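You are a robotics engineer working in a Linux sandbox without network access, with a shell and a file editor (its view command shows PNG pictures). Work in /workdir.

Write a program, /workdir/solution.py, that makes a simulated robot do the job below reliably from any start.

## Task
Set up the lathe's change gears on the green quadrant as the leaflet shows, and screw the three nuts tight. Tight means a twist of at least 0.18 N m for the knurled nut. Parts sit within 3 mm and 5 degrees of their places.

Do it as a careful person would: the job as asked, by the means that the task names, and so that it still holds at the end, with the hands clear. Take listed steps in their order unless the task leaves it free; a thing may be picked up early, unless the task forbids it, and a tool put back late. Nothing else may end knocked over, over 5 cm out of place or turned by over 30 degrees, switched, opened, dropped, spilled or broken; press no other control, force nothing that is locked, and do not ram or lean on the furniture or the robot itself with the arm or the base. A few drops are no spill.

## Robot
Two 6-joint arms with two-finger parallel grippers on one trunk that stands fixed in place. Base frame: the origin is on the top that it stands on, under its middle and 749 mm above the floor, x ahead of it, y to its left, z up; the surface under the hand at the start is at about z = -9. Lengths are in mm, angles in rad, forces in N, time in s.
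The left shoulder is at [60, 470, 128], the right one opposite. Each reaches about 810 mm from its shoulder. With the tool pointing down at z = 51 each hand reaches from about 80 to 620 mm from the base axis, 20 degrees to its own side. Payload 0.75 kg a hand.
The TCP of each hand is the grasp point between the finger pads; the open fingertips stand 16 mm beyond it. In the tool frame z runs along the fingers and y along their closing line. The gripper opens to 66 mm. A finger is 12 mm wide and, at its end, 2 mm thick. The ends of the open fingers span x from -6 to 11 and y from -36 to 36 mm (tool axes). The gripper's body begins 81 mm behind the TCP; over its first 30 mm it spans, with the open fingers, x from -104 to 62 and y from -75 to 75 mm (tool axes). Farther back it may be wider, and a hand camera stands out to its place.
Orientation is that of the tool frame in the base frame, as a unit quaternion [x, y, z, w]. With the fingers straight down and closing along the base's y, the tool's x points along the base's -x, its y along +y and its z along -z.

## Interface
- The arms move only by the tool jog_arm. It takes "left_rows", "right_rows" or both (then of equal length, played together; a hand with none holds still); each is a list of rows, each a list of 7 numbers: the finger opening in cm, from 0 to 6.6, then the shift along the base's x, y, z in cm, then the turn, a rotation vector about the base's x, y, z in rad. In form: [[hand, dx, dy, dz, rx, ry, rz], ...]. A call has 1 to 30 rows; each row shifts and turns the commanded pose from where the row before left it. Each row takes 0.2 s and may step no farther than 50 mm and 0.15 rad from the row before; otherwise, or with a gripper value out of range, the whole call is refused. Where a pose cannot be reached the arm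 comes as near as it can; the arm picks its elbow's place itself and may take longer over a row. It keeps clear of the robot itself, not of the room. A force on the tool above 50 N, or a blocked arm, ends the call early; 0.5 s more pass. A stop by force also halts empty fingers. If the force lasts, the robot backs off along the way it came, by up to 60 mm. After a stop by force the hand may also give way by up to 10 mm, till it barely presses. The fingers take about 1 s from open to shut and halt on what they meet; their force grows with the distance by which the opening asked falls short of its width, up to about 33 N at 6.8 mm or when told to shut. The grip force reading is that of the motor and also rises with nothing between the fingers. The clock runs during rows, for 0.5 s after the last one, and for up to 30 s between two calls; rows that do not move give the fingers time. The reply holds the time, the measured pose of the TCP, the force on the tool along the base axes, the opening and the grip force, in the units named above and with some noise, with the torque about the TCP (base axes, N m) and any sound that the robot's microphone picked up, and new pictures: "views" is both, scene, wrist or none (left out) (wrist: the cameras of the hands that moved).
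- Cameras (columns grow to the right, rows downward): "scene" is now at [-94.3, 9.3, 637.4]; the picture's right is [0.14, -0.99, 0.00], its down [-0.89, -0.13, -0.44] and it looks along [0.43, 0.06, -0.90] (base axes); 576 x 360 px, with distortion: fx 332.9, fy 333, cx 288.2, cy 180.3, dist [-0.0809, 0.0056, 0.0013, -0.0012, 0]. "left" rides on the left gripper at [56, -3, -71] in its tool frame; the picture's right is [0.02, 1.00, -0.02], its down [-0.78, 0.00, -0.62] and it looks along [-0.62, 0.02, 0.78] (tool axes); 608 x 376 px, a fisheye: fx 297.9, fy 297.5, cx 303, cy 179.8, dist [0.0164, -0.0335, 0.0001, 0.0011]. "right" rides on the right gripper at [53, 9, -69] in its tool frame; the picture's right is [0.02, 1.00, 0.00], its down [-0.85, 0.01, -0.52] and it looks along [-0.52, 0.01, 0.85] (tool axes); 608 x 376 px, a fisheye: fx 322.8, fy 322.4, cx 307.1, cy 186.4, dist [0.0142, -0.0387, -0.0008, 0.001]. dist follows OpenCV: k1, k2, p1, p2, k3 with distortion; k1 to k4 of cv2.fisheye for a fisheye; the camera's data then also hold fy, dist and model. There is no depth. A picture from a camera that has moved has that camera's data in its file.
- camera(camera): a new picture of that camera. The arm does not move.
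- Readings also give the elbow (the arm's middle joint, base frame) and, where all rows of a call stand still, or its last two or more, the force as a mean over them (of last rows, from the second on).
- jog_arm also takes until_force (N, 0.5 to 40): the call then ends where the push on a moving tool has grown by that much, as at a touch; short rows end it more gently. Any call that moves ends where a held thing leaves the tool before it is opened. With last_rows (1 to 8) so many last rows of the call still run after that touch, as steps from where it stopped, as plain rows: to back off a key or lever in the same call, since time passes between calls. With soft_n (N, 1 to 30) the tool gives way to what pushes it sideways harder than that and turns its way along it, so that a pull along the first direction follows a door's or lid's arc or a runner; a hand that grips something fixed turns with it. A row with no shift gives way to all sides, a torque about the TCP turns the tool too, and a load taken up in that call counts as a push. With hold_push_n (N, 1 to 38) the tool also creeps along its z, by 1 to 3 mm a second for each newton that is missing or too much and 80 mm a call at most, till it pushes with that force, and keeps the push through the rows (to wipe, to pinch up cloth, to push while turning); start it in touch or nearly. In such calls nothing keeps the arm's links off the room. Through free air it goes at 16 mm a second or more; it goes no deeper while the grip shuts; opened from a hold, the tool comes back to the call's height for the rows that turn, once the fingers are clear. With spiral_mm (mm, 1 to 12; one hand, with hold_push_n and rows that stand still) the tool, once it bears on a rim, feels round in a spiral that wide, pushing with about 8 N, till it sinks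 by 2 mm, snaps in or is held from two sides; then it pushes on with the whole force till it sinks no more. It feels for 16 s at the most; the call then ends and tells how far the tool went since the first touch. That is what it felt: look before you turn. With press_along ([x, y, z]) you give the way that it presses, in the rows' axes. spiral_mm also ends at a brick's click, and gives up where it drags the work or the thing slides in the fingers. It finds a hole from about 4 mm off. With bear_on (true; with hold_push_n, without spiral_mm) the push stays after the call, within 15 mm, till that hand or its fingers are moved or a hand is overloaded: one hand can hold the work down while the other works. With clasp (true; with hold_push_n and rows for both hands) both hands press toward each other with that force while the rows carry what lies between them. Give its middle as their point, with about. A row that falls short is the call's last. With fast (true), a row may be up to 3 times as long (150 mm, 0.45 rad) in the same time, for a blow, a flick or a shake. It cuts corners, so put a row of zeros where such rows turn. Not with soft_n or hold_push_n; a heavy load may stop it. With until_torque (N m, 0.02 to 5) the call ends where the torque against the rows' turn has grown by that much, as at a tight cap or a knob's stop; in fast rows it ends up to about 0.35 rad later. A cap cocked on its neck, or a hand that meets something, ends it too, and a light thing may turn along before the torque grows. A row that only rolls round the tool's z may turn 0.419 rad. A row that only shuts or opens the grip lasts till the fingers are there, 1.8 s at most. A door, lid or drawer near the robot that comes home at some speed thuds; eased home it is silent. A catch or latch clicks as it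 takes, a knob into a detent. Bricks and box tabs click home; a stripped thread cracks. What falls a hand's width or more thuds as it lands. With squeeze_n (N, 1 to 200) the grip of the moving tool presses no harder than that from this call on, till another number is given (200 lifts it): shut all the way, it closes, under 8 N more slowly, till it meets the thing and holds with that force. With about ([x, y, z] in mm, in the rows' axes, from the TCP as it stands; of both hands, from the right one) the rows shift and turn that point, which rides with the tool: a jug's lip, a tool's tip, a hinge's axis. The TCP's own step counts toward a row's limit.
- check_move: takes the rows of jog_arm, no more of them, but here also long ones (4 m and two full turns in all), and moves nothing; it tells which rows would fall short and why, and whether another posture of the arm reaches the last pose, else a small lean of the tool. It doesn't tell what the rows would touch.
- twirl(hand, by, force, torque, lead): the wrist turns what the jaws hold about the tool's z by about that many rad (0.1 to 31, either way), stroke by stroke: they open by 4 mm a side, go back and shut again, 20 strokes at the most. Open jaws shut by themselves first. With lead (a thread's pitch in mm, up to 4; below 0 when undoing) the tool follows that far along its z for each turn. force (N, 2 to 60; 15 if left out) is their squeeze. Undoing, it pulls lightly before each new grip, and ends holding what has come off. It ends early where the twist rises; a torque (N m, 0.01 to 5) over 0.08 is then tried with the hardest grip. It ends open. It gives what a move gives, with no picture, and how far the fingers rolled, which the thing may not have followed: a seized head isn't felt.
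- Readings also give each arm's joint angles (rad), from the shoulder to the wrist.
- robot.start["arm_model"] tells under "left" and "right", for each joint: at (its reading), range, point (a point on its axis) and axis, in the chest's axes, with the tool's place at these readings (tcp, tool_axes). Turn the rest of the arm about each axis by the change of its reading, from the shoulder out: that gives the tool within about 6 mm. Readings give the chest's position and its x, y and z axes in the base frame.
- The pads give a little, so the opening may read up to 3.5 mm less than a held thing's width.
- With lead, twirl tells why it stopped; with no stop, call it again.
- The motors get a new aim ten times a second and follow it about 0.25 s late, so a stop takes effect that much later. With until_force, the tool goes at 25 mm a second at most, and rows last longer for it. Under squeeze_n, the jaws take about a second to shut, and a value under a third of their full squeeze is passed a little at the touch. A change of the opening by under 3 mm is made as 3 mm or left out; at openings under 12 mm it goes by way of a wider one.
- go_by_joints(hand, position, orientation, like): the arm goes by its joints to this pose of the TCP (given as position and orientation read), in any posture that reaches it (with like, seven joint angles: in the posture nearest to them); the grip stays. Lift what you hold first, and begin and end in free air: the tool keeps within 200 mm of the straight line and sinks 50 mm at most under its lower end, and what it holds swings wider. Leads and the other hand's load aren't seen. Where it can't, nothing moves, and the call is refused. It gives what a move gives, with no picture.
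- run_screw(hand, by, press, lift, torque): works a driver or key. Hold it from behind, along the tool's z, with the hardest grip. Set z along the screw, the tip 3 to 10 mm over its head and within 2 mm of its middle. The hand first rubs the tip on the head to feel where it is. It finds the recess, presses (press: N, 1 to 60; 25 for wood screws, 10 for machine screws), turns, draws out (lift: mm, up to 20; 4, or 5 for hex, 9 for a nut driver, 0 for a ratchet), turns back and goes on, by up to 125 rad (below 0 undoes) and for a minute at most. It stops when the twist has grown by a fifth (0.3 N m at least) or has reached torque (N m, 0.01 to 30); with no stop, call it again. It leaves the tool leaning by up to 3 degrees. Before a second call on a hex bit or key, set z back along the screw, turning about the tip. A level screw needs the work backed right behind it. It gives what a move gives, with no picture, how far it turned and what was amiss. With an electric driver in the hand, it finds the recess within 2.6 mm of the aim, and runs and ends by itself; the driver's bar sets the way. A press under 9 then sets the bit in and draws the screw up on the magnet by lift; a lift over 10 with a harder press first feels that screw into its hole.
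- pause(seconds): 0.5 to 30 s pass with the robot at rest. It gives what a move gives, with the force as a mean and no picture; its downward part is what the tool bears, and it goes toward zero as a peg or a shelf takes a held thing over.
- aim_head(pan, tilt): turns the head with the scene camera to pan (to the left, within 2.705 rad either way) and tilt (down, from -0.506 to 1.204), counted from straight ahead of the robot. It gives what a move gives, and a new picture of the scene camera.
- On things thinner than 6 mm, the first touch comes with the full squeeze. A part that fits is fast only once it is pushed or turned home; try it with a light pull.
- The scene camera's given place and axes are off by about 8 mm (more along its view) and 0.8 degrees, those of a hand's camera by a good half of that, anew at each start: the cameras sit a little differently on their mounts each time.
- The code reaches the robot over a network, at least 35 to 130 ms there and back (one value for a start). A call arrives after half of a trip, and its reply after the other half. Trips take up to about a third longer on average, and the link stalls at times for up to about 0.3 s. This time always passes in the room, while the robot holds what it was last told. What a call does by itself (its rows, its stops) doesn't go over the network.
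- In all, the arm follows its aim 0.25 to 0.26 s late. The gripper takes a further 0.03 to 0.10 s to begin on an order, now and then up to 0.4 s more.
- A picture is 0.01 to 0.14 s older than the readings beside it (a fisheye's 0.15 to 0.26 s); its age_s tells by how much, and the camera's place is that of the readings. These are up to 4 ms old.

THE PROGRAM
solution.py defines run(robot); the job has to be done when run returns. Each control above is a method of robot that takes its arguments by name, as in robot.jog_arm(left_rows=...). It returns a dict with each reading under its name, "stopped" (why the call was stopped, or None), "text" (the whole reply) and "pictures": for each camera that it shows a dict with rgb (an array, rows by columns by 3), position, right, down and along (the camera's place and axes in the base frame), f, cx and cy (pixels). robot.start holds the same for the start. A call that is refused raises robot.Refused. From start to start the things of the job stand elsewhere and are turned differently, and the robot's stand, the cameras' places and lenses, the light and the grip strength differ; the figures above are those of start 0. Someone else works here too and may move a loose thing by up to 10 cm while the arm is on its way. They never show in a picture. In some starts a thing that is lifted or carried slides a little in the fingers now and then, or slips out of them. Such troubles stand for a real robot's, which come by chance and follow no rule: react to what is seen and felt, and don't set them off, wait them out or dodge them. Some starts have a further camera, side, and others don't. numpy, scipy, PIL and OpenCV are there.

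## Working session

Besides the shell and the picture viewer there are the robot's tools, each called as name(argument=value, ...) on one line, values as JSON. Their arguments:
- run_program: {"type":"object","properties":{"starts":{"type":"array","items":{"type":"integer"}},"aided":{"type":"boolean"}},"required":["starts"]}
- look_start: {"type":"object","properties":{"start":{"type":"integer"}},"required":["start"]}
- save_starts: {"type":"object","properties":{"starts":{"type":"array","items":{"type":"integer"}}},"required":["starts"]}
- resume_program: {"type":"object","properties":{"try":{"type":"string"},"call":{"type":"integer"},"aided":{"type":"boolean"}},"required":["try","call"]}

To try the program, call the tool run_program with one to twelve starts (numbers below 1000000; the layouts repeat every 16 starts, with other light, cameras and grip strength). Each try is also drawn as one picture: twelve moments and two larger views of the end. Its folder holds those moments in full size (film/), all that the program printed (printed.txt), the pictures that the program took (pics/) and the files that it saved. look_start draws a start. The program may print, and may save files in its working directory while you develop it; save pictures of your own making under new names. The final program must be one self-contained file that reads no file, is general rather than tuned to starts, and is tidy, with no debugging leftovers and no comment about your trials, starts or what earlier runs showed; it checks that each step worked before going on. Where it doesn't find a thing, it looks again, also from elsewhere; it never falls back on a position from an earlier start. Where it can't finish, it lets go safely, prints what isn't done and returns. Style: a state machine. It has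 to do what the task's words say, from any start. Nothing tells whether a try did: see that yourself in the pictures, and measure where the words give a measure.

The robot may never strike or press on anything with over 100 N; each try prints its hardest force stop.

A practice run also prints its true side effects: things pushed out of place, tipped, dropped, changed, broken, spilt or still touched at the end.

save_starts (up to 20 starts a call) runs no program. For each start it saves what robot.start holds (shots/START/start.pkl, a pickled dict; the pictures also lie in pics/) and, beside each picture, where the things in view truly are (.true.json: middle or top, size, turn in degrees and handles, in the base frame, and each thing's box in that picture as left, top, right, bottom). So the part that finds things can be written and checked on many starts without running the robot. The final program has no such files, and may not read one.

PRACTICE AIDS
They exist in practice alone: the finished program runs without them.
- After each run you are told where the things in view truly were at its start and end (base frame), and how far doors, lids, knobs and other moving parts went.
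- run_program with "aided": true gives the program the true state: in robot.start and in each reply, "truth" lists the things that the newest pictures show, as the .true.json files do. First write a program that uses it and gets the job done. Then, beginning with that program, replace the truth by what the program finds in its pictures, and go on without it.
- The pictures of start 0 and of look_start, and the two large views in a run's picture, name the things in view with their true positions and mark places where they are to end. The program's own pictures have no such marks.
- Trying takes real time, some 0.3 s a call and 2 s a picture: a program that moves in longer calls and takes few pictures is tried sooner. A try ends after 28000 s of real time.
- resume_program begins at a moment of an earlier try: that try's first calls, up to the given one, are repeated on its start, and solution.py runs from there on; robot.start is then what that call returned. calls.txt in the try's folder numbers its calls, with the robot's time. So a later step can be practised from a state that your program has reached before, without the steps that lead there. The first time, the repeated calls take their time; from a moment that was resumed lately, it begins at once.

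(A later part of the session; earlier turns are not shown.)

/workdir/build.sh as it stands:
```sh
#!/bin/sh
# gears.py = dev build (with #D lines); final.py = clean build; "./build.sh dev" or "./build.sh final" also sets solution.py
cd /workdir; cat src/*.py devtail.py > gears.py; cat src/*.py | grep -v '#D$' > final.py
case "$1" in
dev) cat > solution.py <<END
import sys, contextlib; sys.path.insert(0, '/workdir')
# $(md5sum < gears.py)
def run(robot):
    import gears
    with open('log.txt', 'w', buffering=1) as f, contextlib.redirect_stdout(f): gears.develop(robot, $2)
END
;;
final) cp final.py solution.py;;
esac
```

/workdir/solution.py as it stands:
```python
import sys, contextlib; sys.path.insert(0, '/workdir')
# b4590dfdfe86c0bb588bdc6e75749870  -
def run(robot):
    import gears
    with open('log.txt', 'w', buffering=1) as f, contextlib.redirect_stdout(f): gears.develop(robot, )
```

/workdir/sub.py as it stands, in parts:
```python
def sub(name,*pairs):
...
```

```bash
cd /workdir && cat src/i_bench.py src/j_room.py; cat sub.py data.py tr.py
```

```text
# ---------------------------------------------------------------- what lies on the bench

def box_distance(points, pose, half, top):
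    """How far points lie outside an upright box."""
    local = np.abs(carry(inverse(pose), points)[..., :2]) - half
    return outside(np.concatenate([local, points[..., 2:] - top], -1))


def drum_distance(points, centre, radius, top):
    return outside(np.stack([length(points[..., :2] - centre[:2]) - radius, points[..., 2] - top], -1))


def outside(gaps):
    return length(np.maximum(gaps, 0)) + np.minimum(gaps.max(-1), 0)


def robot_distance(points):
    """How far points lie from the robot's own mast, and from its arms' pedestals and foot plates."""
    points = np.where([False, True, False], np.abs(points), points)
    leaned = points + np.maximum(points[..., 2:] - 100, 0) * (0.3, 0, 0)
    drums = (((0, 0), 58, 48), ((0, 0), 46, 72), ((0, 0), 36, 108),
             ((60, 470), 70, 82), ((60, 470), 50, 170), ((-50, 470), 65, 60))
    return np.min([drum_distance(leaned, (0, 0), 24, 700), box_distance(points, frame(place=(15, 470, 0)), (153, 118), 14),
                   *(drum_distance(points, *drum) for drum in drums)], axis=0)


class Spot(NamedTuple):
    """Something that lies on the bench: a round patch, or one drawn out by span to both sides."""
    place: np.ndarray
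    radius: float
    colour: np.ndarray
    span: float = 0.0
    yaw: float = 0.0

    def unlike(self, kind, scale):
        """By how many standard deviations this differs from a part of that kind."""
        size = (self.radius + self.span) / scale - kind.radius - 1.2
        return length(np.r_[size / 1.3, (self.colour - kind.colour) / (0.08, 0.17, 0.25)])

    def distance(self, points):
        way = spokes(self.yaw)
        along = np.clip((points - self.place) @ way, -self.span, self.span)
        tall = self.radius < 17 and not self.span
        return drum_distance(points - along[..., None] * way, self.place, self.radius,
                             self.place[2] + (26 if tall else 12))


class Overview:
    """One picture of the bench, seen from above and sorted into wood, large things and loose ones."""

    def __init__(self, shot, bench):
        self.shot, self.bench = shot, bench
        self.chart = Chart((-160, -640), (800, 640), bench + 6, 2)
        drawn, known = self.chart.draw(shot, np.dstack([shot.hues(1.2 if shot.arm else 0.6), shot.colours[..., 3]]))
        self.hues, self.known = drawn[..., :3], known & (drawn[..., 3] == 0)
        if shot.arm:
            self.known &= length(self.chart.points[..., :2] - shot.eye[:2]) < 1.1 * (shot.eye[2] - bench)
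        self.odd, strange = self.against_wood()
        strange = strange.astype(np.float32)
        solid = (strange > np.clip(0.45 * cv2.dilate(cv2.blur(strange, (7, 7)), disc(5)), 3.8, 13)) & self.known
        self.solid = cv2.morphologyEx(solid.astype(np.uint8), cv2.MORPH_CLOSE, disc(1))
        _, gaps, sizes, _ = cv2.connectedComponentsWithStats(1 - self.solid, connectivity=4)
        self.solid[sizes[gaps, cv2.CC_STAT_AREA] < 130] = 1

    def against_wood(self):
        """How each cell's colour differs from the wood's, and by how many standard deviations."""
        x, y = np.moveaxis(np.clip((self.chart.points[..., :2] - (240, 0)) / (300, 480), -1.1, 1.1), -1, 0)
        terms = np.dstack([x ** 0, x, y, x * x, x * y, y * y])
        zone = (np.abs(x) < 1) & (np.abs(y) < 1) & self.known
        middle = zone & (np.abs(x) < 0.7) & (np.abs(y) < 0.7)
        wood = middle & (np.abs(self.hues - np.median(self.hues[middle], axis=0)) < (0.06, 0.1, 0.3)).all(-1)
        for _ in range(5):
            odd = self.hues - terms @ np.linalg.lstsq(terms[wood], self.hues[wood], rcond=None)[0]
            scatter = np.cov(odd[wood].T) + np.diag([0.006, 0.008, 0.05]) ** 2
            strange = length(odd @ np.linalg.cholesky(np.linalg.inv(scatter)))
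            wood = zone & (strange < 2.8)
        return odd, strange + 6 * np.maximum(odd[..., 2] - 0.1, 0)

    def large(self, quadrant):
        """The leaflet, boxes, and whatever lies beyond the bench's edges."""
        solid = self.solid * (quadrant.distance(self.chart.points) > 10) if quadrant else self.solid
        cores = cv2.morphologyEx(np.pad(solid, 50, "edge"), cv2.MORPH_OPEN, disc(21))[50:-50, 50:-50]
        return cv2.dilate(cores, disc(9)) & cv2.morphologyEx(solid, cv2.MORPH_OPEN, disc(4))

    def long_spot(self, loose, scale):
        """The patch that has the tie bar's shape, if there is one."""
        around, finds = Chart((-74, -74), (75, 75), 0, self.chart.step).points, []
        for yaw in np.arange(0, np.pi, 0.05):
            gap = Spot(np.zeros(3), 11 * scale, None, 45 * scale, yaw).distance(around)
            inner, ring = gap < 0, np.abs(gap - 7) < 3
            score = cv2.filter2D(loose, cv2.CV_32F, inner / inner.sum() - ring / ring.sum())
            finds.append((*cv2.minMaxLoc(score)[1::2], yaw))
        score, cell, yaw = max(finds)
        if score < 0.58:
            return None
        return Spot(np.r_[self.chart.place(cell)[:2], self.bench], 12 * scale, np.array(BAR.colour), 45 * scale, yaw)

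    def spots(self, quadrant):
        points = self.chart.points
        usable = (np.abs(points[..., :2] - (270, 0)) < (360, 570)).all(-1) & (self.large(quadrant) == 0)
        loose = self.solid * (usable & (robot_distance(points) > 2) & (quadrant.distance(points) > 2))
        bar = self.long_spot(loose, quadrant.scale)
        found = [bar] if bar else []
        if bar:
            loose[bar.distance(points) < 5] = 0
        while True:
            depth = blurred(cv2.distanceTransform(loose, cv2.DIST_L2, cv2.DIST_MASK_PRECISE), 0.8)
            _, radius, _, cell = cv2.minMaxLoc(depth)
            if radius < 2.6:
                return found
            patch = cv2.circle(0 * loose, cell, int(1.3 * radius + 3.5), 1, -1) & loose > 0
            loose[patch] = 0
            found.append(Spot(np.r_[points[patch].mean(0)[:2], self.bench],
                              self.chart.step * np.sqrt(patch.sum() / np.pi), self.odd[patch].mean(0)))


# ---------------------------------------------------------------- keeping clear of things

def hand_balls(opening):
    """Balls that enclose the hand with some room to spare: x, y, z in tool axes, and radius."""
    finger = [(0, 1.5, 13, 5), (6, 1.5, 13, 5), (-2, 4, 2, 7), (8, 4, 2, 7), (4, 7, -14, 15),
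              (3, 10, -32, 22), (-14, 16, -56, 24), (14, 16, -56, 24)]
    body = [(0, 58, -92, 34), (0, 20, -92, 36), (56, 0, -82, 24), (-85, 12, -116, 38),
            (-45, 0, -120, 33), (0, 0, -140, 50), (0, 0, -195, 55)]
    half = np.vstack([np.add(finger, (0, opening / 2, 0, 0)), body])
    return np.vstack([half, half * (1, -1, 1, 1)])


class Option(NamedTuple):
    """A pose that a hand might take, and what it would be for."""
    cost: float
    arm: Arm
    pose: np.ndarray
    purpose: object = None


class Room:
    """Plans moves through free air from what an overview shows."""

    CRUISE = 135
    HUBS = ((260, 200), (190, 150), (320, 280))

    def __init__(self, overview, quadrant, spots=()):
        self.chart, self.bench = overview.chart, overview.bench
        self.quadrant, self.spots = quadrant, list(spots)
        large = overview.large(quadrant) * (self.chart.points[..., 0] > 200)
        inside, around = (cv2.distanceTransform(mask, cv2.DIST_L2, 5) for mask in (large, 1 - large))
        self.gap = np.minimum(around - inside, 500) * self.chart.step

    def distance(self, points, apart_from=None):
        """How far points lie from everything. Large things count as boxes and as leaning boards."""
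        cells = (points[..., :2] - self.chart.low) / self.chart.step
        gap = map_coordinates(self.gap, [cells[..., 1], cells[..., 0]], order=1, mode="nearest")
        height = points[..., 2] - self.bench
        things = [thing for thing in (self.quadrant, *self.spots) if thing is not apart_from]
        return np.min([outside(np.stack([gap, height - 55], -1)), np.maximum(0.9 * gap + 0.43 * height, height - 300),
                       robot_distance(points), *(thing.distance(points) for thing in things)], axis=0)

    def clearance(self, poses, opening, apart_from=None):
        balls = hand_balls(opening)
        points = np.array([carry(pose, balls[:, :3]) for pose in poses])
        return (self.distance(points, apart_from) - balls[:, 3]).min(-1)

    def above(self, pose):
        return at_height(pose, max(pose[2, 3], self.bench + self.CRUISE))

    def options(self, arm, poses, opening, apart_from=None):
        """Those of the poses to which the hand can come straight down, priced by how awkward they are."""
        clear = np.min([self.clearance([shifted(pose, lift * UP) for pose in poses], opening, apart_from)
                        for lift in (0, 20, 50, 110)], axis=0)
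        for number, (pose, room) in enumerate(zip(poses, clear)):
            wrist = carry(pose, -200 * UP)
            turn = wrapped(hand_yaw(pose) - arm.outward(wrist) - 0.3 * arm.side)
            if room > 0 and 170 < arm.stretch(wrist) < 580:
                cost = max(14 - room, 0) / 7 + 0.15 * abs(turn) + ((arm.stretch(wrist) - 400) / 170) ** 4
                yield Option(cost, arm, pose, number)

    def route(self, arm, goal):
        """The roomiest aims that lead over everything to above a pose, or None."""
        first, last, routes = arm.true_pose(arm.aim), self.above(goal), []
        hubs = [(x, y * arm.side, max(min(first[2, 3], last[2, 3]), self.bench + self.CRUISE)) for x, y in self.HUBS]
        for way in [[], *([frame(first[:3, :3], hub), frame(last[:3, :3], hub)] for hub in hubs)]:
            aims = [arm.solve(pose) for pose in (*way, last)]
            if any(aim is None for aim in aims):
                continue
            poses = arm.path(aims, 20, arm.true_pose)
            wrists = np.array([carry(pose, -200 * UP) for pose in poses])
            clear = np.minimum(self.clearance(poses, arm.opening), arm.stretch(wrists) - 190)
            routes.append((clear.min() - min(clear[0], clear[-1], 25), aims))
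            if routes[-1][0] > -2:
                break
        loss, aims = max(routes, key=lambda route: route[0], default=(-np.inf, None))
        return aims if loss > -12 else None

    def choose(self, options):
        """The cheapest option that its arm can reach with some play, and the aims that lead above it."""
        for option in sorted(options, key=lambda option: option.cost)[:150]:
            arm, pose = option.arm, option.pose
            aim = arm.solve(pose)
            aims = None if aim is None else self.route(arm, pose)
            if aims:
                play = [arm.solve(shifted(pose, by), aim) for by in 9 * spokes(turn_of(4))]
                if all(aim is not None for aim in play) and arm.allowed(aims + play):
                    return option, aims
        raise Setback("no hand can get there")

    def travel(self, options):
        """Takes a hand to above the best of these options."""
        option, aims = self.choose(options)
        option.arm.go(*aims)
        return option

    def rise(self, arm):
        if arm.pose[2, 3] < self.bench + self.CRUISE - 15:
            arm.reach(self.above(arm.pose))


def sub(name,*pairs):
    import glob
    p,=glob.glob(f'/workdir/src/{name}*') or [f'/workdir/{name}']; t=open(p).read()
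    for a,b in zip(pairs[::2],pairs[1::2]):
        if isinstance(a,tuple):
            i=t.index(a[0]); j=t.index(a[1],i) if a[1] else len(t); t=t[:i]+b+t[j:]
        else:
            assert t.count(a)==1,(t.count(a),a); t=t.replace(a,b)
    open(p,'w').write(t)
from gears import *
import pickle,time,os
from mont import mont
np.set_printoptions(precision=2,suppress=True,linewidth=220)
STARTS=[0,2,4,5,6,7,8,10]
def load(s,cached=True):
    L=pickle.load(open(f'/workdir/runs/005_start{s}/log.pkl','rb'))
    arms={h:ArmModel(L[0],h) for h in('left','right')}; shots=[]
    c=f'/workdir/cal{s}.pkl'; cached=cached and os.path.exists(c)
    if cached:
        D=pickle.load(open(c,'rb'))
        for h in arms: arms[h].errors=D[h]
    for r in L:
        h=r.get('hand')
        if h and h in r['pictures']:
            a=arms[h]; a.joints=np.array(r[h+'_joint angles'])[a.MOVING]; a.width=r[h+'_gripper_width']
            sh=Shot(r['pictures'][h],a); sh.tag=r['tag']; sh.thing=r.get('thing'); sh.hand=h; shots.append(sh)
    heads=[r for r in L if r.get('tag')=='head']; scene=Shot(heads[1]['pictures']['scene']); scene.truth=heads[1]['truth']; scene.far=Shot(heads[0]['pictures']['scene'])
    if cached:
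        scene.pose=D['scene']; scene.bench=D['bench']
        if 'quadrant' in D:
            v=D['quadrant']; q=scene.quadrant=Quadrant.__new__(Quadrant); q.pose,q.yaw,q.scale=flat_frame(*v[:4]),v[3],v[4]
        for sh,P in zip([x for x in shots if x.tag=='cal'],D['poses']): sh.pose=P
    return arms,scene,shots
def show(ims,out='view/a.png',cols=2,scale=1.0,labels=None):
    mont([np.ascontiguousarray(np.clip(i,0,255).astype(np.uint8)[...,::-1]) if i.ndim==3 else np.dstack([np.clip(i,0,255).astype(np.uint8)]*3) for i in ims],out,cols,scale,False,labels)
NAMES={'gear bush':BUSH,'spacer collar':COLLAR,'knurled nut':NUT,'iron change gear':IRON,'steel change gear':STEEL,'brass change gear':BRASS,'fibre change gear':FIBRE,'tie bar':BAR}
def overlay(sh,part,size=160,k=2.5):
    u=sh.project(carry(part.pose,[0,0,part.height/2])); u=np.clip(u,0,[607,375]); im=cv2.resize(cv2.getRectSubPix(sh.rgb,(size,size),tuple(map(float,u))),None,fx=k,fy=k,interpolation=cv2.INTER_CUBIC)
    P=(sh.project(carry(part.pose,part.outline(sh.eye)[0].mean(1)))-u)*k+(size*k-1)/2
    for p in P: cv2.circle(im,tuple(np.int32(p*16)),10,(0,255,0),-1,cv2.LINE_AA,4)
    return im
def runshots(run):
    return pickle.load(open(f'/workdir/runs/{run}/shots.pkl','rb'))
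def startshot(s):
    import json
    D=pickle.load(open(f'/workdir/shots/{s}/start.pkl','rb')); sh=Shot(D['pictures']['scene']); f=f'/workdir/shots/{s}/pics/000_scene.true.json'
    j=json.load(open(f)) if os.path.exists(f) else []; sh.truth=j if isinstance(j,list) else j['things']; sh.bench=-5.; return sh
import sys,pickle,glob
from gears import *
run,=glob.glob(f'/workdir/runs/{sys.argv[1]}'); a,b=map(int,sys.argv[2:4])
for n,tag,h,t,P,F,T,w,aim,q in pickle.load(open(run+'/trace.pkl','rb')):
    if a<=n<=b: print(n,tag[:5],h[0],P[:3,3],P[:2,2]*1e3,F,T,w,'%.2f %.0f'%(q[5],1e3*(aim[5]-q[5])))
```

```bash
cd /workdir && for d in runs/005_*; do echo $d $(ls -l --time-style=full-iso -tr $d/pics | sed -n '2p' | awk '{print $7}') $(ls -l --time-style=full-iso -tr $d/pics | tail -1 | awk '{print $7}'); done; d=runs/027_start2;  echo $d $(ls -l --time-style=full-iso -tr $d/pics | sed -n '2p' | awk '{print $7}') $(ls -l --time-style=full-iso -tr $d/pics | tail -1 | awk '{print $7}'); ls $d/pics | wc -l; tail -2 $d/calls.txt | cut -c1-200; tail -1 $d/log.txt; nproc; cat src/e_calib.py | head -40
```

```text
runs/005_start0 00:00:00.000000000 00:00:00.000000000
runs/005_start10 00:00:00.000000000 00:00:00.000000000
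runs/005_start2 00:00:00.000000000 00:00:00.000000000
runs/005_start4 00:00:00.000000000 00:00:00.000000000
runs/005_start5 00:00:00.000000000 00:00:00.000000000
runs/005_start6 00:00:00.000000000 00:00:00.000000000
runs/005_start7 00:00:00.000000000 00:00:00.000000000
runs/005_start8 00:00:00.000000000 00:00:00.000000000
runs/027_start2 00:00:00.000000000 00:00:00.000000000
236
1986 2807.4 s jog_arm
1987 2808.2 s go_by_joints
cpu 77
2
# ---------------------------------------------------------------- calibration on the bench's grain

def bare_wood(shot):
    """Where a picture shows the bench top itself."""
    hues = shot.hues(1.0)
    if shot.arm:
        dark = (hues[..., 2] < np.percentile(hues[:140, :, 2], 70) - 0.9).astype(np.uint8)
        free = cv2.dilate(cv2.erode(dark, disc(2)), disc(7)) == 0
        sample = hues[:140][free[:140]]
    else:
        free = np.ones(hues.shape[:2], bool)
        sample = Chart((60, -330), (420, 330), 0, 5).draw(shot, hues)[0].reshape(-1, 3)
    wood = (np.abs(hues - np.median(sample, axis=0)) < (0.09, 0.17, 0.6)).all(-1) & free
    wood = cv2.morphologyEx(wood.astype(np.uint8), cv2.MORPH_CLOSE, disc(1))
    return cv2.erode(wood, disc(3 if shot.arm else 1)), free.astype(np.uint8)


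def grain(shot, usable, chart):
    """The bench's markings seen from above, and where they are known."""
    grey = blurred(shot.log.mean(-1), 0.7 * chart.step if shot.arm else 0.4)
    drawn, known = chart.draw(shot, np.dstack([grey, usable.astype(np.float32)]))
    steep = length(chart.points[..., :2] - shot.eye[:2]) < 1.4 * (shot.eye[2] - chart.z)
    known = (known & steep & (drawn[..., 1] > 0.9)).astype(np.float32)
    fine, broad = (blurred(drawn[..., 0] * known, s) / (blurred(known, s) + 1e-4) for s in (0.9, 4.0))
    return np.clip(fine - broad, -0.15, 0.15) * known, known


def find_marks(reference, marks, view, half, reach):
    """Where the marks of a reference chart lie in another one: their numbers and cells."""
    image, known = view
    whole = cv2.blur(known, (2 * half + 1,) * 2) > 0.9
    numbers, cells, wide = [], [], half + reach
    image = np.pad(image, wide)
    for number, (x, y) in enumerate(marks):
        if not whole[y, x]:
            continue
        patch = reference[y - half:y + half + 1, x - half:x + half + 1]
        score = cv2.matchTemplate(image[y:y + 2 * wide + 1, x:x + 2 * wide + 1], patch, cv2.TM_CCOEFF_NORMED)
        _, best, _, (i, j) = cv2.minMaxLoc(score)
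        if best > (0.5 if reach > half else 0.7) and 0 < min(i, j) and max(i, j) < 2 * reach:
```

```bash
cd /workdir && python3 - <<'E'
from sub import sub
sub('k_','self.setbacks < 4','self.setbacks < 6')
E
./build.sh dev
```

```text
(no output)
```

run_program(starts=[14,8,12,7])

```text
start 14: the program ran to its end; ended at 3239 s after 2051 calls; force stops 0; side effects: none; picture: runs/028_start14/film.png
truly, at the start (base frame, mm): steel change gear middle [473.0, -310.0, -2.0], turned -4.0 degrees; iron change gear middle [479.0, 41.0, -2.0], turned 46.0 degrees; brass change gear middle [248.0, 99.0, -2.0], turned 54.0 degrees; fibre change gear middle [346.0, -167.0, -2.0], turned 93.0 degrees; gear bush middle [331.0, 494.0, 6.0], turned 172.0 degrees; gear bush middle [335.0, 339.0, 6.0], turned -151.0 degrees; gear bush middle [303.0, 286.0, 6.0], turned -101.0 degrees; spacer collar middle [250.0, -93.0, -2.0], turned -15.0 degrees; spacer collar middle [180.0, 1.0, -2.0], turned -140.0 degrees; tie bar middle [228.0, -276.0, -3.0], turned 174.0 degrees; knurled nut middle [51.0, -67.0, 0.0], turned -117.0 degrees; knurled nut middle [407.0, -136.0, 0.0], turned -48.0 degrees; knurled nut middle [90.0, 116.0, 0.0], turned -153.0 degrees; leaflet middle [635.0, 54.0, 133.0], turned -97.0 degrees; nylon change gear middle [502.0, 280.0, -2.0], turned -67.0 degrees
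truly, at the end (base frame, mm): steel change gear middle [321.0, 94.0, 33.0], turned 27.0 degrees; iron change gear middle [317.0, 52.0, 33.0], turned -48.0 degrees; brass change gear middle [317.0, 51.0, 43.0], turned -27.0 degrees; fibre change gear middle [313.0, 8.0, 43.0], turned 151.0 degrees; gear bush middle [313.0, 8.0, 37.0], turned 50.0 degrees; spacer collar middle [321.0, 94.0, 43.0], turned -18.0 degrees; spacer collar middle [313.0, 9.0, 33.0], turned 173.0 degrees; tie bar middle [317.0, 51.0, 53.0], turned -96.0 degrees; knurled nut middle [313.0, 9.0, 65.0], turned -7.0 degrees; knurled nut middle [317.0, 51.0, 65.0], turned -6.0 degrees; knurled nut middle [321.0, 94.0, 65.0], turned -131.0 degrees; nylon change gear middle [502.0, 280.0, -2.0], turned -67.0 degrees

start 8: the program ran to its end; ended at 2334 s after 1558 calls; force stops 0; side effects: none; picture: runs/028_start8/film.png
truly, at the start (base frame, mm): steel change gear middle [381.0, 112.0, 1.0], turned -15.0 degrees; iron change gear middle [440.0, -119.0, 1.0], turned -144.0 degrees; brass change gear middle [417.0, -204.0, 1.0], turned 33.0 degrees; fibre change gear middle [348.0, -359.0, 1.0], turned 76.0 degrees; gear bush middle [132.0, 242.0, 8.0], turned 104.0 degrees; gear bush middle [88.0, 328.0, 8.0], turned 36.0 degrees; gear bush middle [292.0, 321.0, 8.0], turned 139.0 degrees; spacer collar middle [347.0, -121.0, 1.0], turned -10.0 degrees; spacer collar middle [127.0, -118.0, 1.0], turned 1.0 degrees; tie bar middle [25.0, -130.0, 0.0], turned -20.0 degrees; knurled nut middle [136.0, 76.0, 3.0], turned 22.0 degrees; knurled nut middle [292.0, -215.0, 3.0], turned -1.0 degrees; knurled nut middle [273.0, -258.0, 3.0], turned 20.0 degrees; leaflet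 middle [591.0, 43.0, 119.0], turned -86.0 degrees; nylon change gear middle [414.0, 249.0, 1.0], turned -68.0 degrees
truly, at the end (base frame, mm):

start 12: the program ran to its end; ended at 1113 s after 761 calls; force stops 5, the hardest at 77 N; side effects: none; picture: runs/028_start12/film.png
truly, at the start (base frame, mm): steel change gear middle [81.0, 51.0, -1.0], turned -132.0 degrees; iron change gear middle [185.0, -104.0, -1.0], turned 74.0 degrees; brass change gear middle [269.0, -224.0, -1.0], turned -40.0 degrees; fibre change gear middle [345.0, 226.0, -1.0], turned 179.0 degrees; gear bush middle [301.0, 173.0, 7.0], turned -168.0 degrees; gear bush middle [126.0, 139.0, 7.0], turned 105.0 degrees; gear bush middle [157.0, 52.0, 7.0], turned 6.0 degrees; spacer collar middle [157.0, 241.0, -1.0], turned -50.0 degrees; spacer collar middle [421.0, -88.0, -1.0], turned -70.0 degrees; tie bar middle [47.0, -136.0, -2.0], turned -131.0 degrees; knurled nut middle [328.0, -88.0, 1.0], turned -170.0 degrees; knurled nut middle [141.0, -13.0, 1.0], turned -122.0 degrees; knurled nut middle [375.0, -59.0, 1.0], turned 155.0 degrees; leaflet middle [568.0, 65.0, 137.0], turned -82.0 degrees; nylon change gear middle [285.0, 336.0, -1.0], turned -89.0 degrees
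truly, at the end (base frame, mm): steel change gear middle [218.0, 73.0, 35.0], turned -86.0 degrees; iron change gear middle [226.0, 28.0, 35.0], turned -121.0 degrees; brass change gear middle [269.0, -224.0, -1.0], turned -40.0 degrees; fibre change gear middle [345.0, 226.0, -1.0], turned 179.0 degrees; gear bush middle [226.0, 28.0, 39.0], turned 135.0 degrees; gear bush middle [218.0, 72.0, 39.0], turned 85.0 degrees; gear bush middle [235.0, -15.0, 39.0], turned -102.0 degrees; spacer collar middle [235.0, -15.0, 35.0], turned -84.0 degrees; spacer collar middle [421.0, -88.0, -1.0], turned -70.0 degrees; tie bar middle [47.0, -136.0, -2.0], turned -131.0 degrees; knurled nut middle [328.0, -88.0, 1.0], turned -170.0 degrees; knurled nut middle [141.0, -13.0, 1.0], turned -122.0 degrees; knurled nut middle [375.0, -59.0, 1.0], turned 155.0 degrees; nylon change gear middle [285.0, 336.0, -1.0], turned -89.0 degrees; tool box middle [456.0, 680.0, 20.0], turned -134.0 degrees

start 7: the program ran to its end; ended at 850 s after 577 calls; force stops 0; side effects: none; picture: runs/028_start7/film.png
truly, at the start (base frame, mm): steel change gear middle [103.0, -94.0, 1.0], turned -20.0 degrees; iron change gear middle [300.0, -86.0, 1.0], turned -46.0 degrees; brass change gear middle [29.0, -165.0, 1.0], turned -105.0 degrees; fibre change gear middle [375.0, 173.0, 1.0], turned -167.0 degrees; gear bush middle [119.0, 202.0, 8.0], turned -62.0 degrees; gear bush middle [242.0, 234.0, 8.0], turned -82.0 degrees; gear bush middle [175.0, -16.0, 8.0], turned 139.0 degrees; spacer collar middle [179.0, 51.0, 1.0], turned -176.0 degrees; spacer collar middle [445.0, 68.0, 1.0], turned 161.0 degrees; tie bar middle [279.0, 184.0, 0.0], turned -177.0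 degrees; knurled nut middle [467.0, -97.0, 3.0], turned 26.0 degrees; knurled nut middle [401.0, 88.0, 3.0], turned 97.0 degrees; knurled nut middle [208.0, -390.0, 3.0], turned 174.0 degrees; nylon change gear middle [300.0, 297.0, 1.0], turned -128.0 degrees; leaflet middle [601.0, 221.0, 133.0], turned -87.0 degrees
truly, at the end (base frame, mm): steel change gear middle [292.0, 83.0, 40.0], turned -26.0 degrees; iron change gear middle [299.0, 44.0, 34.0], turned 115.0 degrees; brass change gear middle [29.0, -165.0, 1.0], turned -105.0 degrees; fibre change gear middle [375.0, 173.0, 1.0], turned -167.0 degrees; gear bush middle [299.0, 44.0, 36.0], turned -81.0 degrees; gear bush middle [305.0, 4.0, 36.0], turned 157.0 degrees; gear bush middle [292.0, 83.0, 36.0], turned 120.0 degrees; spacer collar middle [179.0, 51.0, 1.0], turned -176.0 degrees; spacer collar middle [445.0, 68.0, 1.0], turned 161.0 degrees; tie bar middle [279.0, 184.0, 0.0], turned -177.0 degrees; knurled nut middle [467.0, -97.0, 3.0], turned 26.0 degrees; knurled nut middle [401.0, 88.0, 3.0], turned 97.0 degrees; knurled nut middle [208.0, -390.0, 3.0], turned 174.0 degrees; nylon change gear middle [300.0, 297.0, 1.0], turned -128.0 degrees; leaflet middle [601.0, 221.0, 133.0], turned -87.0 degrees
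```

```bash
cd /workdir && cat runs/028_start7/log.txt | cut -c1-220 | tail -42; echo =======; cat runs/028_start12/log.txt | cut -c1-250 | tail -36
```

```text
336 carry   hover sure 0.64 [-0.1  0.  -0.4  0.8 -0.9  3.3] stretch 481
343 thread   lowered 14.1 of 16.6 [0.2 0.4] [-1.9  4.4 13. ]
375 press   pressed -0.8 [0.4 0.6] [ 1.1 -3.8 40.5]
406 inspect   after sure 0.80 [0.2 0.4 0.5]
408 survey == steel gear on the first stud
411 approach   seen left cost 1.0 unlike 1.7 sure 0.79 [ 99.5 -92.1] [ 1.4 -0.6]
417 grasp   shut w -1.0 sure 0.87 [ 0.7  0.  -1. ] [ -1.4  -2.2   1.4 -10.1   0.7  -7.4]
436 carry   hover sure 0.84 [ 0.4 -0.2 -0.7  0.1 -0.6  2.9] stretch 443
442 thread   lowered 15.1 of 16.6 [0.4 0.1] [-2.1  1.  13.6]
471 press   pressed 6.0 [ 1.3 -1.1] [-4.4  5.1 38.2]
press: the steel gear is not home
513 recover
515 survey == steel gear on the first stud
519 approach   seen right cost 9.6 unlike 3.3 sure 0.23 [  25.6 -163.8] [-0.7 -0.6]
approach: no steel gear lies where one seemed to
525 recover
527 survey == steel gear on the first stud
532 approach   seen left cost 7.2 unlike 2.7 sure 0.04 [635.9 539.2] [16.2 -9.2]
approach: no steel gear lies where one seemed to
536 recover
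538 survey == steel gear on the first stud
541 approach   seen right cost 10.6 unlike 3.3 sure 0.16 [  25.3 -153.2] [-0.9  9.9]
approach: no steel gear lies where one seemed to
548 recover
550 survey == steel gear on the first stud
557 approach   seen left cost 11.9 unlike 3.7 sure 0.04 [621.9 546.7] [1.2 3.2]
approach: no steel gear lies where one seemed to
562 recover
564 survey == steel gear on the first stud
569 approach   seen left cost 12.2 unlike 4.1 sure 0.08 [172.6  55.1] [-0.2  0.1]
approach: no steel gear lies where one seemed to
573 finish
Not done: steel gear on the first stud
Not done: collar on the last stud
Not done: brass gear on the middle stud
Not done: fibre gear on the last stud
Not done: collar on the first stud
Not done: tie bar on the middle stud
Not done: nut on the first stud
Not done: nut on the middle stud
Not done: nut on the last stud
cpu 39
=======
619 approach   seen left cost 0.8 unlike 1.9 sure 0.82 [157.8 242. ] [-0.6  0.2]
624 grasp   shut w -1.7 sure 0.48 [0.6 0.3 0.2] [ 0.2 -1.   0.4 -3.5 -5.6  0.6]
638 carry   hover sure 0.31 [-0.2 -0.  -0.1 -0.1 -0.2  0. ] stretch 516
644 thread   lowered 15.8 of 18.7 [ 0.1 -0.3] [-1.2  3.9 13.5]
676 press   pressed 0.2 [-0.2  1. ] [ 2.4 -3.3 37.5]
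706 inspect   after sure 0.55 [0.4 1.  0.2]
708 survey == brass gear on the middle stud
711 approach   seen left cost 14.3 unlike 6.0 sure 0.09 [286.2 339.1] [0.6 2. ]
approach: no brass gear lies where one seemed to
715 recover
717 survey == brass gear on the middle stud
720 approach   seen left cost 18.4 unlike 5.5 sure 0.06 [576.1 457.6] [12.9  6.2]
approach: no brass gear lies where one seemed to
725 recover
727 survey == brass gear on the middle stud
731 approach   seen left cost 15.1 unlike 6.0 sure 0.19 [284.9 338.8] [-0.7  1.5]
approach: no brass gear lies where one seemed to
736 recover
738 survey == brass gear on the middle stud
742 approach   seen left cost 16.9 unlike 6.0 sure 0.13 [285.2 339.3] [-0.3  1.9]
approach: no brass gear lies where one seemed to
746 recover
748 survey == brass gear on the middle stud
751 approach approach: the left arm was stopped: stopped in row 16 (left hand): the force on the tool passed its limit at 60 N (the readings are from after the stop); the commanded pose is now the measured one
753 recover
754 survey == brass gear on the middle stud
757 approach approach: the left arm was stopped: stopped in row 16 (left hand): the force on the tool passed its limit at 60 N (the readings are from after the stop); the commanded pose is now the measured one
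759 finish
Not done: brass gear on the middle stud
Not done: fibre gear on the last stud
Not done: collar on the first stud
Not done: tie bar on the middle stud
Not done: nut on the first stud
Not done: nut on the middle stud
Not done: nut on the last stud
cpu 62
```

```bash
cd /workdir && grep -n -E ": |put|wigg" runs/028_start14/log.txt | cut -c1-220; echo ====;  grep -n -E ": |put|wigg" runs/028_start8/log.txt | cut -c1-220; tail -12 runs/028_start8/log.txt | cut -c1-200
```

```text
24:322 set_down   put [383.1 209.2] 0.4 [-2.4  2.3  7.4]
34:approach: no steel gear lies where one seemed to
38:approach: no steel gear lies where one seemed to
42:approach: no steel gear lies where one seemed to
46:approach: no steel gear lies where one seemed to
51:505 set_down   put [131.8 -56.6] 0.8 [-0.6  0.1  8.6]
83:928 set_down   put [161.2 -13.6] -0.1 [-1.4 -2.3  8. ]
94:1053 set_down   put [161.5 -27.9] -0.1 [0.4 1.5 5.3]
118:approach: no nut lies where one seemed to
122:approach: no nut lies where one seemed to
127:1423 set_down   put [175.  -15.1] -0.0 [-0.3 -2.1 10.3]
145:approach: no nut lies where one seemed to
149:approach: no nut lies where one seemed to
153:approach: no nut lies where one seemed to
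157:approach: no nut lies where one seemed to
162:1779 set_down   put [133.5 -84.3] 0.6 [0.  0.6 7.4]
====
18:243 set_down   put [157.6   4.5] 1.3 [ 1.3 -1.1  8.8]
37:  wiggled -5.4 [ 0.1 -2.9] [ 1.1 -1.2 10.9]
72:grasp: the right arm was stopped: stopped in row 11 (right hand): the held thing left the tool; the commanded pose is now the measured one
93:screw: the left arm was stopped: stopped in row 4 (left hand): the held thing left the tool; the commanded pose is now the measured one
105:approach: no nut lies where one seemed to
119:screw: the right arm was stopped: stopped in row 7 (right hand): the held thing left the tool; the commanded pose is now the measured one
123:approach: no nut lies where one seemed to
127:approach: no nut lies where one seemed to
131:approach: no nut lies where one seemed to
135:approach: no nut lies where one seemed to
137:Not done: nut on the middle stud
138:Not done: nut on the last stud
1532 recover
1534 survey == nut on the middle stud
1538 approach   seen right cost 4.0 unlike 0.7 sure 0.25 [ 315.6 -266. ] [-9.3  4. ]
approach: no nut lies where one seemed to
1543 recover
1545 survey == nut on the middle stud
1549 approach   seen right cost 6.0 unlike 0.7 sure 0.20 [ 321.5 -259. ] [-3.4 11. ]
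approach: no nut lies where one seemed to
1554 finish
Not done: nut on the middle stud
Not done: nut on the last stud
cpu 62
```

```bash
cd /workdir && sed -n '30,52p;114,165p' runs/028_start14/log.txt | grep -v -E "recover|^approach" | cut -c1-200
```

```text
397 press   pressed -0.6 [-0.  -0.3] [ 2.5 -3.9 40. ]
426 inspect   after sure 0.79 [ 0.2 -0.2  0.3]
428 survey == steel gear on the first stud
431 approach   seen left cost 0.1 unlike 2.5 sure 0.07 [-69.7 170.6] [4.7 0.6]
439 survey == steel gear on the first stud
444 approach   seen left cost 1.0 unlike 2.5 sure 0.15 [-62.8 184.2] [11.8 16.2]
454 survey == steel gear on the first stud
461 approach   seen left cost 1.0 unlike 2.7 sure 0.12 [-66.9 141.7] [9.6 9.9]
471 survey == steel gear on the first stud
478 approach   seen left cost 2.8 unlike 2.7 sure 0.07 [-69.5 117.1] [  7.1 -14.8]
486 survey == steel gear on the first stud
491 approach   seen right cost 3.0 unlike 1.8 sure 0.74 [ 472.3 -312.8] [ 1.7 -1. ]
495 grasp   shut w -0.8 sure 0.26 [1.7 0.2 0. ] [ 0.3  0.7  0.1  2.9  1.2 -3.1]
505 set_down   put [131.8 -56.6] 0.8 [-0.6  0.1  8.6]
524 survey == steel gear on the first stud
  stroke [ 8.2  3.4 -0.2] [-6.7 -1.4  2.6] [0.5, 0.33, 0.4, 0.57, 0.39, 0.43, 0.37]
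1373 inspect   after sure 0.46 [-0.1 -0.3  0. ]
1375 survey == nut on the middle stud
1379 approach   seen left cost 0.7 unlike 1.7 sure 0.12 [-69.9 116. ] [ 7.9 14.9]
1389 survey == nut on the middle stud
1396 approach   seen left cost 2.9 unlike 1.7 sure 0.05 [-63.6 116.8] [14.3 15.7]
1404 survey == nut on the middle stud
1409 approach   seen right cost 3.1 unlike 1.8 sure 0.83 [ 408.2 -138.6] [-2.4  1.1]
1413 grasp   shut w -1.6 sure 0.50 [ 0.1  0.1 -0. ] [0.2 0.  0.2 1.1 1.5 1.5]
1423 set_down   put [175.  -15.1] -0.0 [-0.3 -2.1 10.3]
1443 survey == nut on the middle stud
1447 approach   seen left cost 0.2 unlike 1.1 sure 0.79 [175.6 -13.5] [-1.1  0.6]
1451 grasp   shut w -1.6 sure 0.68 [-0.2  0.6  0.4] [-0.4  0.   0.7 -6.7  2.6 -3.4]
1464 carry   hover sure 0.32 [-0.5 -0.5 -0.5 -0.1 -0.4  0. ] stretch 495
1469 thread   lowered 8.7 of 2.0 [0.5 0.1] [-1.6  1.2  9.6]
1490 screw   stroke [-0.4  0.3 -6. ] [ 2.1 -4.3  9.5] []
  stroke [ 0.1 -0.3  0.4] [ 1.8 -0.5  4.7] []
  stroke [ 0.5 -0.4  0.6] [ 1.7 -2.7  4. ] []
  stroke [0.4 0.1 1.2] [ 0.  -1.6  0.3] []
  stroke [-0.3  0.2  0.7] [ 1.4 -1.5  4.6] []
  stroke [-0.2  0.2  0.8] [-0.1 -0.5  4.8] []
  stroke [-0.   0.   0.6] [-2.   0.1  3.2] []
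  stroke [-6.7  2.4  1.7] [ 21.4 -25.9  -4.6] [0.44, 0.39, 0.48, 0.69, 0.8, 0.74]
  stroke [11.4  3.8  0.8] [-10.9  -4.6  -0.5] [0.46, 0.46, 0.46, 0.61, 0.41, 0.2, 0.33]
1698 inspect   after sure 0.60 [-0.2 -0.2 -0.2]
1700 survey == nut on the last stud
1704 approach   seen left cost 1.0 unlike 1.7 sure 0.12 [-70.  116.8] [ 7.9 15.7]
1714 survey == nut on the last stud
1721 approach   seen left cost 3.2 unlike 1.7 sure 0.06 [-66.4  89. ] [ 11.5 -12.1]
1729 survey == nut on the last stud
1734 approach   seen left cost 4.2 unlike 2.4 sure 0.11 [79.7 60.2] [-0.2  0.1]
1741 survey == nut on the last stud
1745 approach   seen left cost 4.3 unlike 1.7 sure 0.13 [-69.8 116.6] [ 8.1 15.5]
1755 survey == nut on the last stud
1762 approach   seen right cost 5.0 unlike 0.9 sure 0.56 [ 52.8 -65.9] [-0.3  0.9]
1768 grasp   shut w -1.6 sure 0.42 [-0.   0.2 -0.2] [-0.1 -0.5  0.4 -4.7  1.3  3.3]
1779 set_down   put [133.5 -84.3] 0.6 [0.  0.6 7.4]
1800 survey == nut on the last stud
1804 approach   seen right cost 0.5 unlike 0.8 sure 0.88 [129.7 -90.1] [-1.1  0.7]
1809 grasp   shut w -1.6 sure 0.57 [ 0.2  0.2 -0.1] [ 0.1  0.2 -0.7 -3.2 -0.5  2.8]
```

```bash
cd /workdir && sed -n '1,4p;26,122p' runs/028_start8/log.txt | grep -v -E "recover|^approach" | cut -c1-200
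```

```text
0 prepare 5 calibrate   agreed [115 112  79 117  56  61  50  45  69 124 127 133  91  83  63  43  31  58  63 113] bench -3.2
  quadrant [263.5 -40.4  26.3] -1.616 0.992
72 survey == bush on the first stud
73 approach   seen left cost 0.4 unlike 1.3 sure 0.77 [301.4 319.4] [-0.1  0.1]
343 approach   seen right cost 0.6 unlike 1.1 sure 0.80 [ 446.5 -122.8] [ 1.  -0.7]
348 grasp   shut w -0.1 sure 0.75 [ 0.5  0.  -0.6] [ 0.2 -0.3  1.4 -0.7  3.2 -3.1]
359 carry   hover sure 0.29 [ 0.8  0.7  0.3  0.2  0.5 -8.2] stretch 475
366 thread   lowered 14.8 of 17.3 [-0.5 -0. ] [-0.1 -0.4 14.3]
394 press   pressed -0.2 [ 0.  -0.1] [ 0.9  3.3 37.7]
422 inspect   after sure 0.75 [-0.4 -0.7  0.2]
424 survey == steel gear on the first stud
427 approach   seen left cost 0.3 unlike 0.9 sure 0.81 [388.9 109.3] [1.7 0.8]
431 grasp   shut w -0.8 sure 0.28 [ 1.7  0.4 -0. ] [-0.1 -0.1 -0.1 -2.4  1.2  3.4]
441 carry   hover sure 0.85 [ -0.8   0.2   0.1   0.   -0.1 -51.4] stretch 512
447 thread   lowered 18.4 of 17.3 [-0.3  0.5] [-1.3 -0.9 15.2]
  wiggled -5.4 [ 0.1 -2.9] [ 1.1 -1.2 10.9]
490 press   pressed 0.0 [ 0.1 -0.9] [ 0.   2.9 40.4]
517 inspect   after sure 0.75 [-0.2 -0.4  0.3]
519 survey == collar on the last stud
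522 approach   seen right cost 0.1 unlike 1.9 sure 0.79 [ 132.9 -119.2] [ 0.5 -0.5]
527 grasp   shut w -1.3 sure 0.53 [ 0.2  0.3 -0.3] [ 0.3 -0.1 -0.4  3.   5.1 -0.2]
538 carry   hover sure 0.32 [ 0.4 -0.4 -0.3  0.1 -0.3  0. ] stretch 437
544 thread   lowered 14.8 of 17.3 [-0.1 -0. ] [-1.1 -0.4 13.8]
581 press   pressed -0.1 [-0.2  0.1] [ 1.3  3.7 37.4]
610 inspect   after sure 0.60 [-0.2 -0.3  0.1]
612 survey == brass gear on the middle stud
615 approach   seen right cost 0.0 unlike 2.3 sure 0.72 [ 422.5 -207.6] [-0.2 -0.7]
619 grasp   shut w -0.5 sure 0.30 [1.1 0.3 0.1] [ 0.2 -0.1  0.1 -0.5 -4.5 -2.5]
629 carry   hover sure 0.67 [-1.  -0.2 -0.6 -0.2 -0.5  9.5] stretch 475
635 thread   lowered -0.9 of 7.4 [-0.1  0.4] [-1.6 -3.7 15.3]
670 press   pressed -0.1 [-0.3 -0.5] [-0.7 -2.5 39. ]
699 inspect   after sure 0.90 [-0.1 -0.5  0.6]
701 survey == fibre gear on the last stud
704 approach   seen right cost 0.2 unlike 0.6 sure 0.74 [ 352.4 -361.6] [0.3 0.3]
708 grasp   shut w -0.7 sure 0.66 [ 0.3  0.3 -0.5] [-0.1 -0.1 -0.4 -0.3  2.  -0.4]
718 carry   hover sure 0.61 [-0.1 -0.  -0.2 -0.4 -0.5  3. ] stretch 437
724 thread   lowered 5.9 of 7.4 [0.3 1.3] [-2.7 -5.8 17.9]
753 press   pressed -0.1 [-0.6  0.1] [-1.6 -2.8 37.9]
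783 inspect   after sure 0.74 [-0.3  0.2  0.6]
785 survey == collar on the first stud
788 approach   seen right cost 0.6 unlike 1.6 sure 0.70 [ 353.  -123.5] [0.2 0.3]
792 grasp   shut w -1.3 sure 0.42 [-0.3  0.3  0.5] [ 0.3 -0.6  0.1  3.4  0.2 -3.6]
802 carry   hover sure 0.30 [-0.5  0.   0.1 -0.   0.2  0. ] stretch 514
808 thread   lowered -1.2 of 7.4 [-0.1  0.3] [-2.6 -2.1 15.6]
842 press   pressed -0.2 [-0.1  0. ] [-2.2 -5.4 40.3]
873 inspect   after sure 0.67 [-0.5 -1.   0.3]
875 survey == tie bar on the middle stud
878 approach   seen right cost 0.2 unlike 0.2 sure 0.58 [  31.1 -130.9] [-0.9  1.1]
884 grasp   shut w -0.6 sure 0.65 [-0.1  0.3 -0.4] [ 0.3  0.4 -0.2  2.7  1.2  0.9]
  HEARD 893 thud
grasp: the right arm was stopped: stopped in row 11 (right hand): the held thing left the tool; the commanded pose is now the measured one
895 survey == tie bar on the middle stud
900 approach   seen right cost 0.8 unlike 0.2 sure 0.62 [  31.9 -135.3] [-0.1  0.7]
905 grasp   shut w -0.6 sure 0.49 [ 0.   0.3 -0.4] [ 0.2  0.2 -0.2  0.7  5.1 -0.1]
915 carry   hover sure 0.56 [-0.2 -0.2 -0.2  0.   0.5  4.6] stretch 475
922 thread   lowered 0.5 of 2.0 [-0. -0.] [-1.9 -1.8  8.4]
947 inspect   after sure 0.71 [0.1 0.3 0.2]
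949 survey == nut on the first stud
952 approach   seen left cost 0.2 unlike 1.3 sure 0.85 [143.2  75.1] [-0.6  0. ]
957 grasp   shut w -1.6 sure 0.63 [0.2 0.2 0.2] [-0.2 -0.6  0.2 -0.4  0.6 -0.2]
967 carry   hover sure 0.55 [-0.2  0.2  0.3  0.1 -0.1 -0. ] stretch 512
973 thread   lowered 8.7 of 2.0 [ 0.3 -0. ] [ 0.1 -0.5  8.3]
983 screw   stroke [-0.3  0.2 -6.7] [ 1.  -2.9  2.9] []
  stroke [ 0.3 -0.1  1.2] [-1.4  4.4  4.5] []
  stroke [ 1.3 -1.3  1.4] [-1.5  4.   5.9] []
  stroke [-0.2  0.3  0.8] [ 0.  -2.5 -1.4] []
  stroke [0.  0.  0.9] [-1.2 -1.4  3.9] []
  stroke [-0.3  0.3  2.1] [ 0.6 -4.   7.2] []
  stroke [ 0.  -0.1  1.9] [ 1.8 -4.   5.6] []
  stroke [-9.9  6.6  1.1] [ 14.1 -21.4  -2.2] [0.44]
screw: the left arm was stopped: stopped in row 4 (left hand): the held thing left the tool; the commanded pose is now the measured one
1193 survey == nut on the first stud
1197 approach   seen right cost 0.2 unlike 0.8 sure 0.77 [ 297.6 -217.3] [-1.8  0.6]
1201 grasp   shut w -1.6 sure 0.66 [-0.7  0.5  0. ] [ 0.7 -0.2  0.6 -1.   0.7 -4.8]
1211 carry   hover sure 0.46 [ 0.1 -0.3 -0.  -0.1 -0.1  0. ] stretch 514
1218 thread   lowered 14.3 of 2.0 [-0.7 -2.1] [0.8 4.2 7.5]
1226 screw   stroke [  0.1  -1.  -12.9] [2.3 3.8 2.3] []
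  stroke [-8.8 10.6  2.9] [ -4.7 -46.1  -0.1] [0.26, 0.33, 0.43, 0.42, 0.61, 0.71, 0.68]
1266 inspect   after sure 0.67 [ 0.   0.  -0.3]
1268 survey == nut on the middle stud
1272 approach   seen right cost 0.1 unlike 0.6 sure 0.27 [ 324.1 -268.2] [-0.7  1.8]
1278 survey == nut on the middle stud
1281 approach   seen right cost 0.1 unlike 0.5 sure 0.71 [ 278.3 -260.6] [-1.5  1.2]
1285 grasp   shut w -1.8 sure 0.61 [-0.6  0.6  0. ] [-0.5 -0.5 -0.6 -2.2 -2.2 -0.2]
1298 carry   hover sure 0.44 [-0.6 -0.3  0.2  0.1  0.1 -0. ] stretch 475
1304 thread   lowered 8.5 of 2.0 [-0.6  0.5] [ 0. -2.  8.]
1313 screw   stroke [ 0.1 -0.5 -7.1] [-0.5 -2.8  4.1] []
  stroke [0.  0.  0.9] [-2.4 -4.6  4.1] []
  stroke [-0.2  0.   1.7] [-2.1 -4.   4.9] []
  stroke [-0.2  0.7  2.5] [-2.5 -7.5 10.4] []
  stroke [-0.1  0.5  1.6] [1.1 2.5 5.1] []
  stroke [ 0.1 -0.1  1.3] [-0.3 -3.1  3.9] []
  stroke [0.1 0.1 2. ] [-0.7 -5.5  8.4] []
screw: the right arm was stopped: stopped in row 7 (right hand): the held thing left the tool; the commanded pose is now the measured one
1512 survey == nut on the middle stud
1516 approach   seen right cost 0.9 unlike 0.7 sure 0.24 [ 326.7 -268.3] [1.9 1.8]
```

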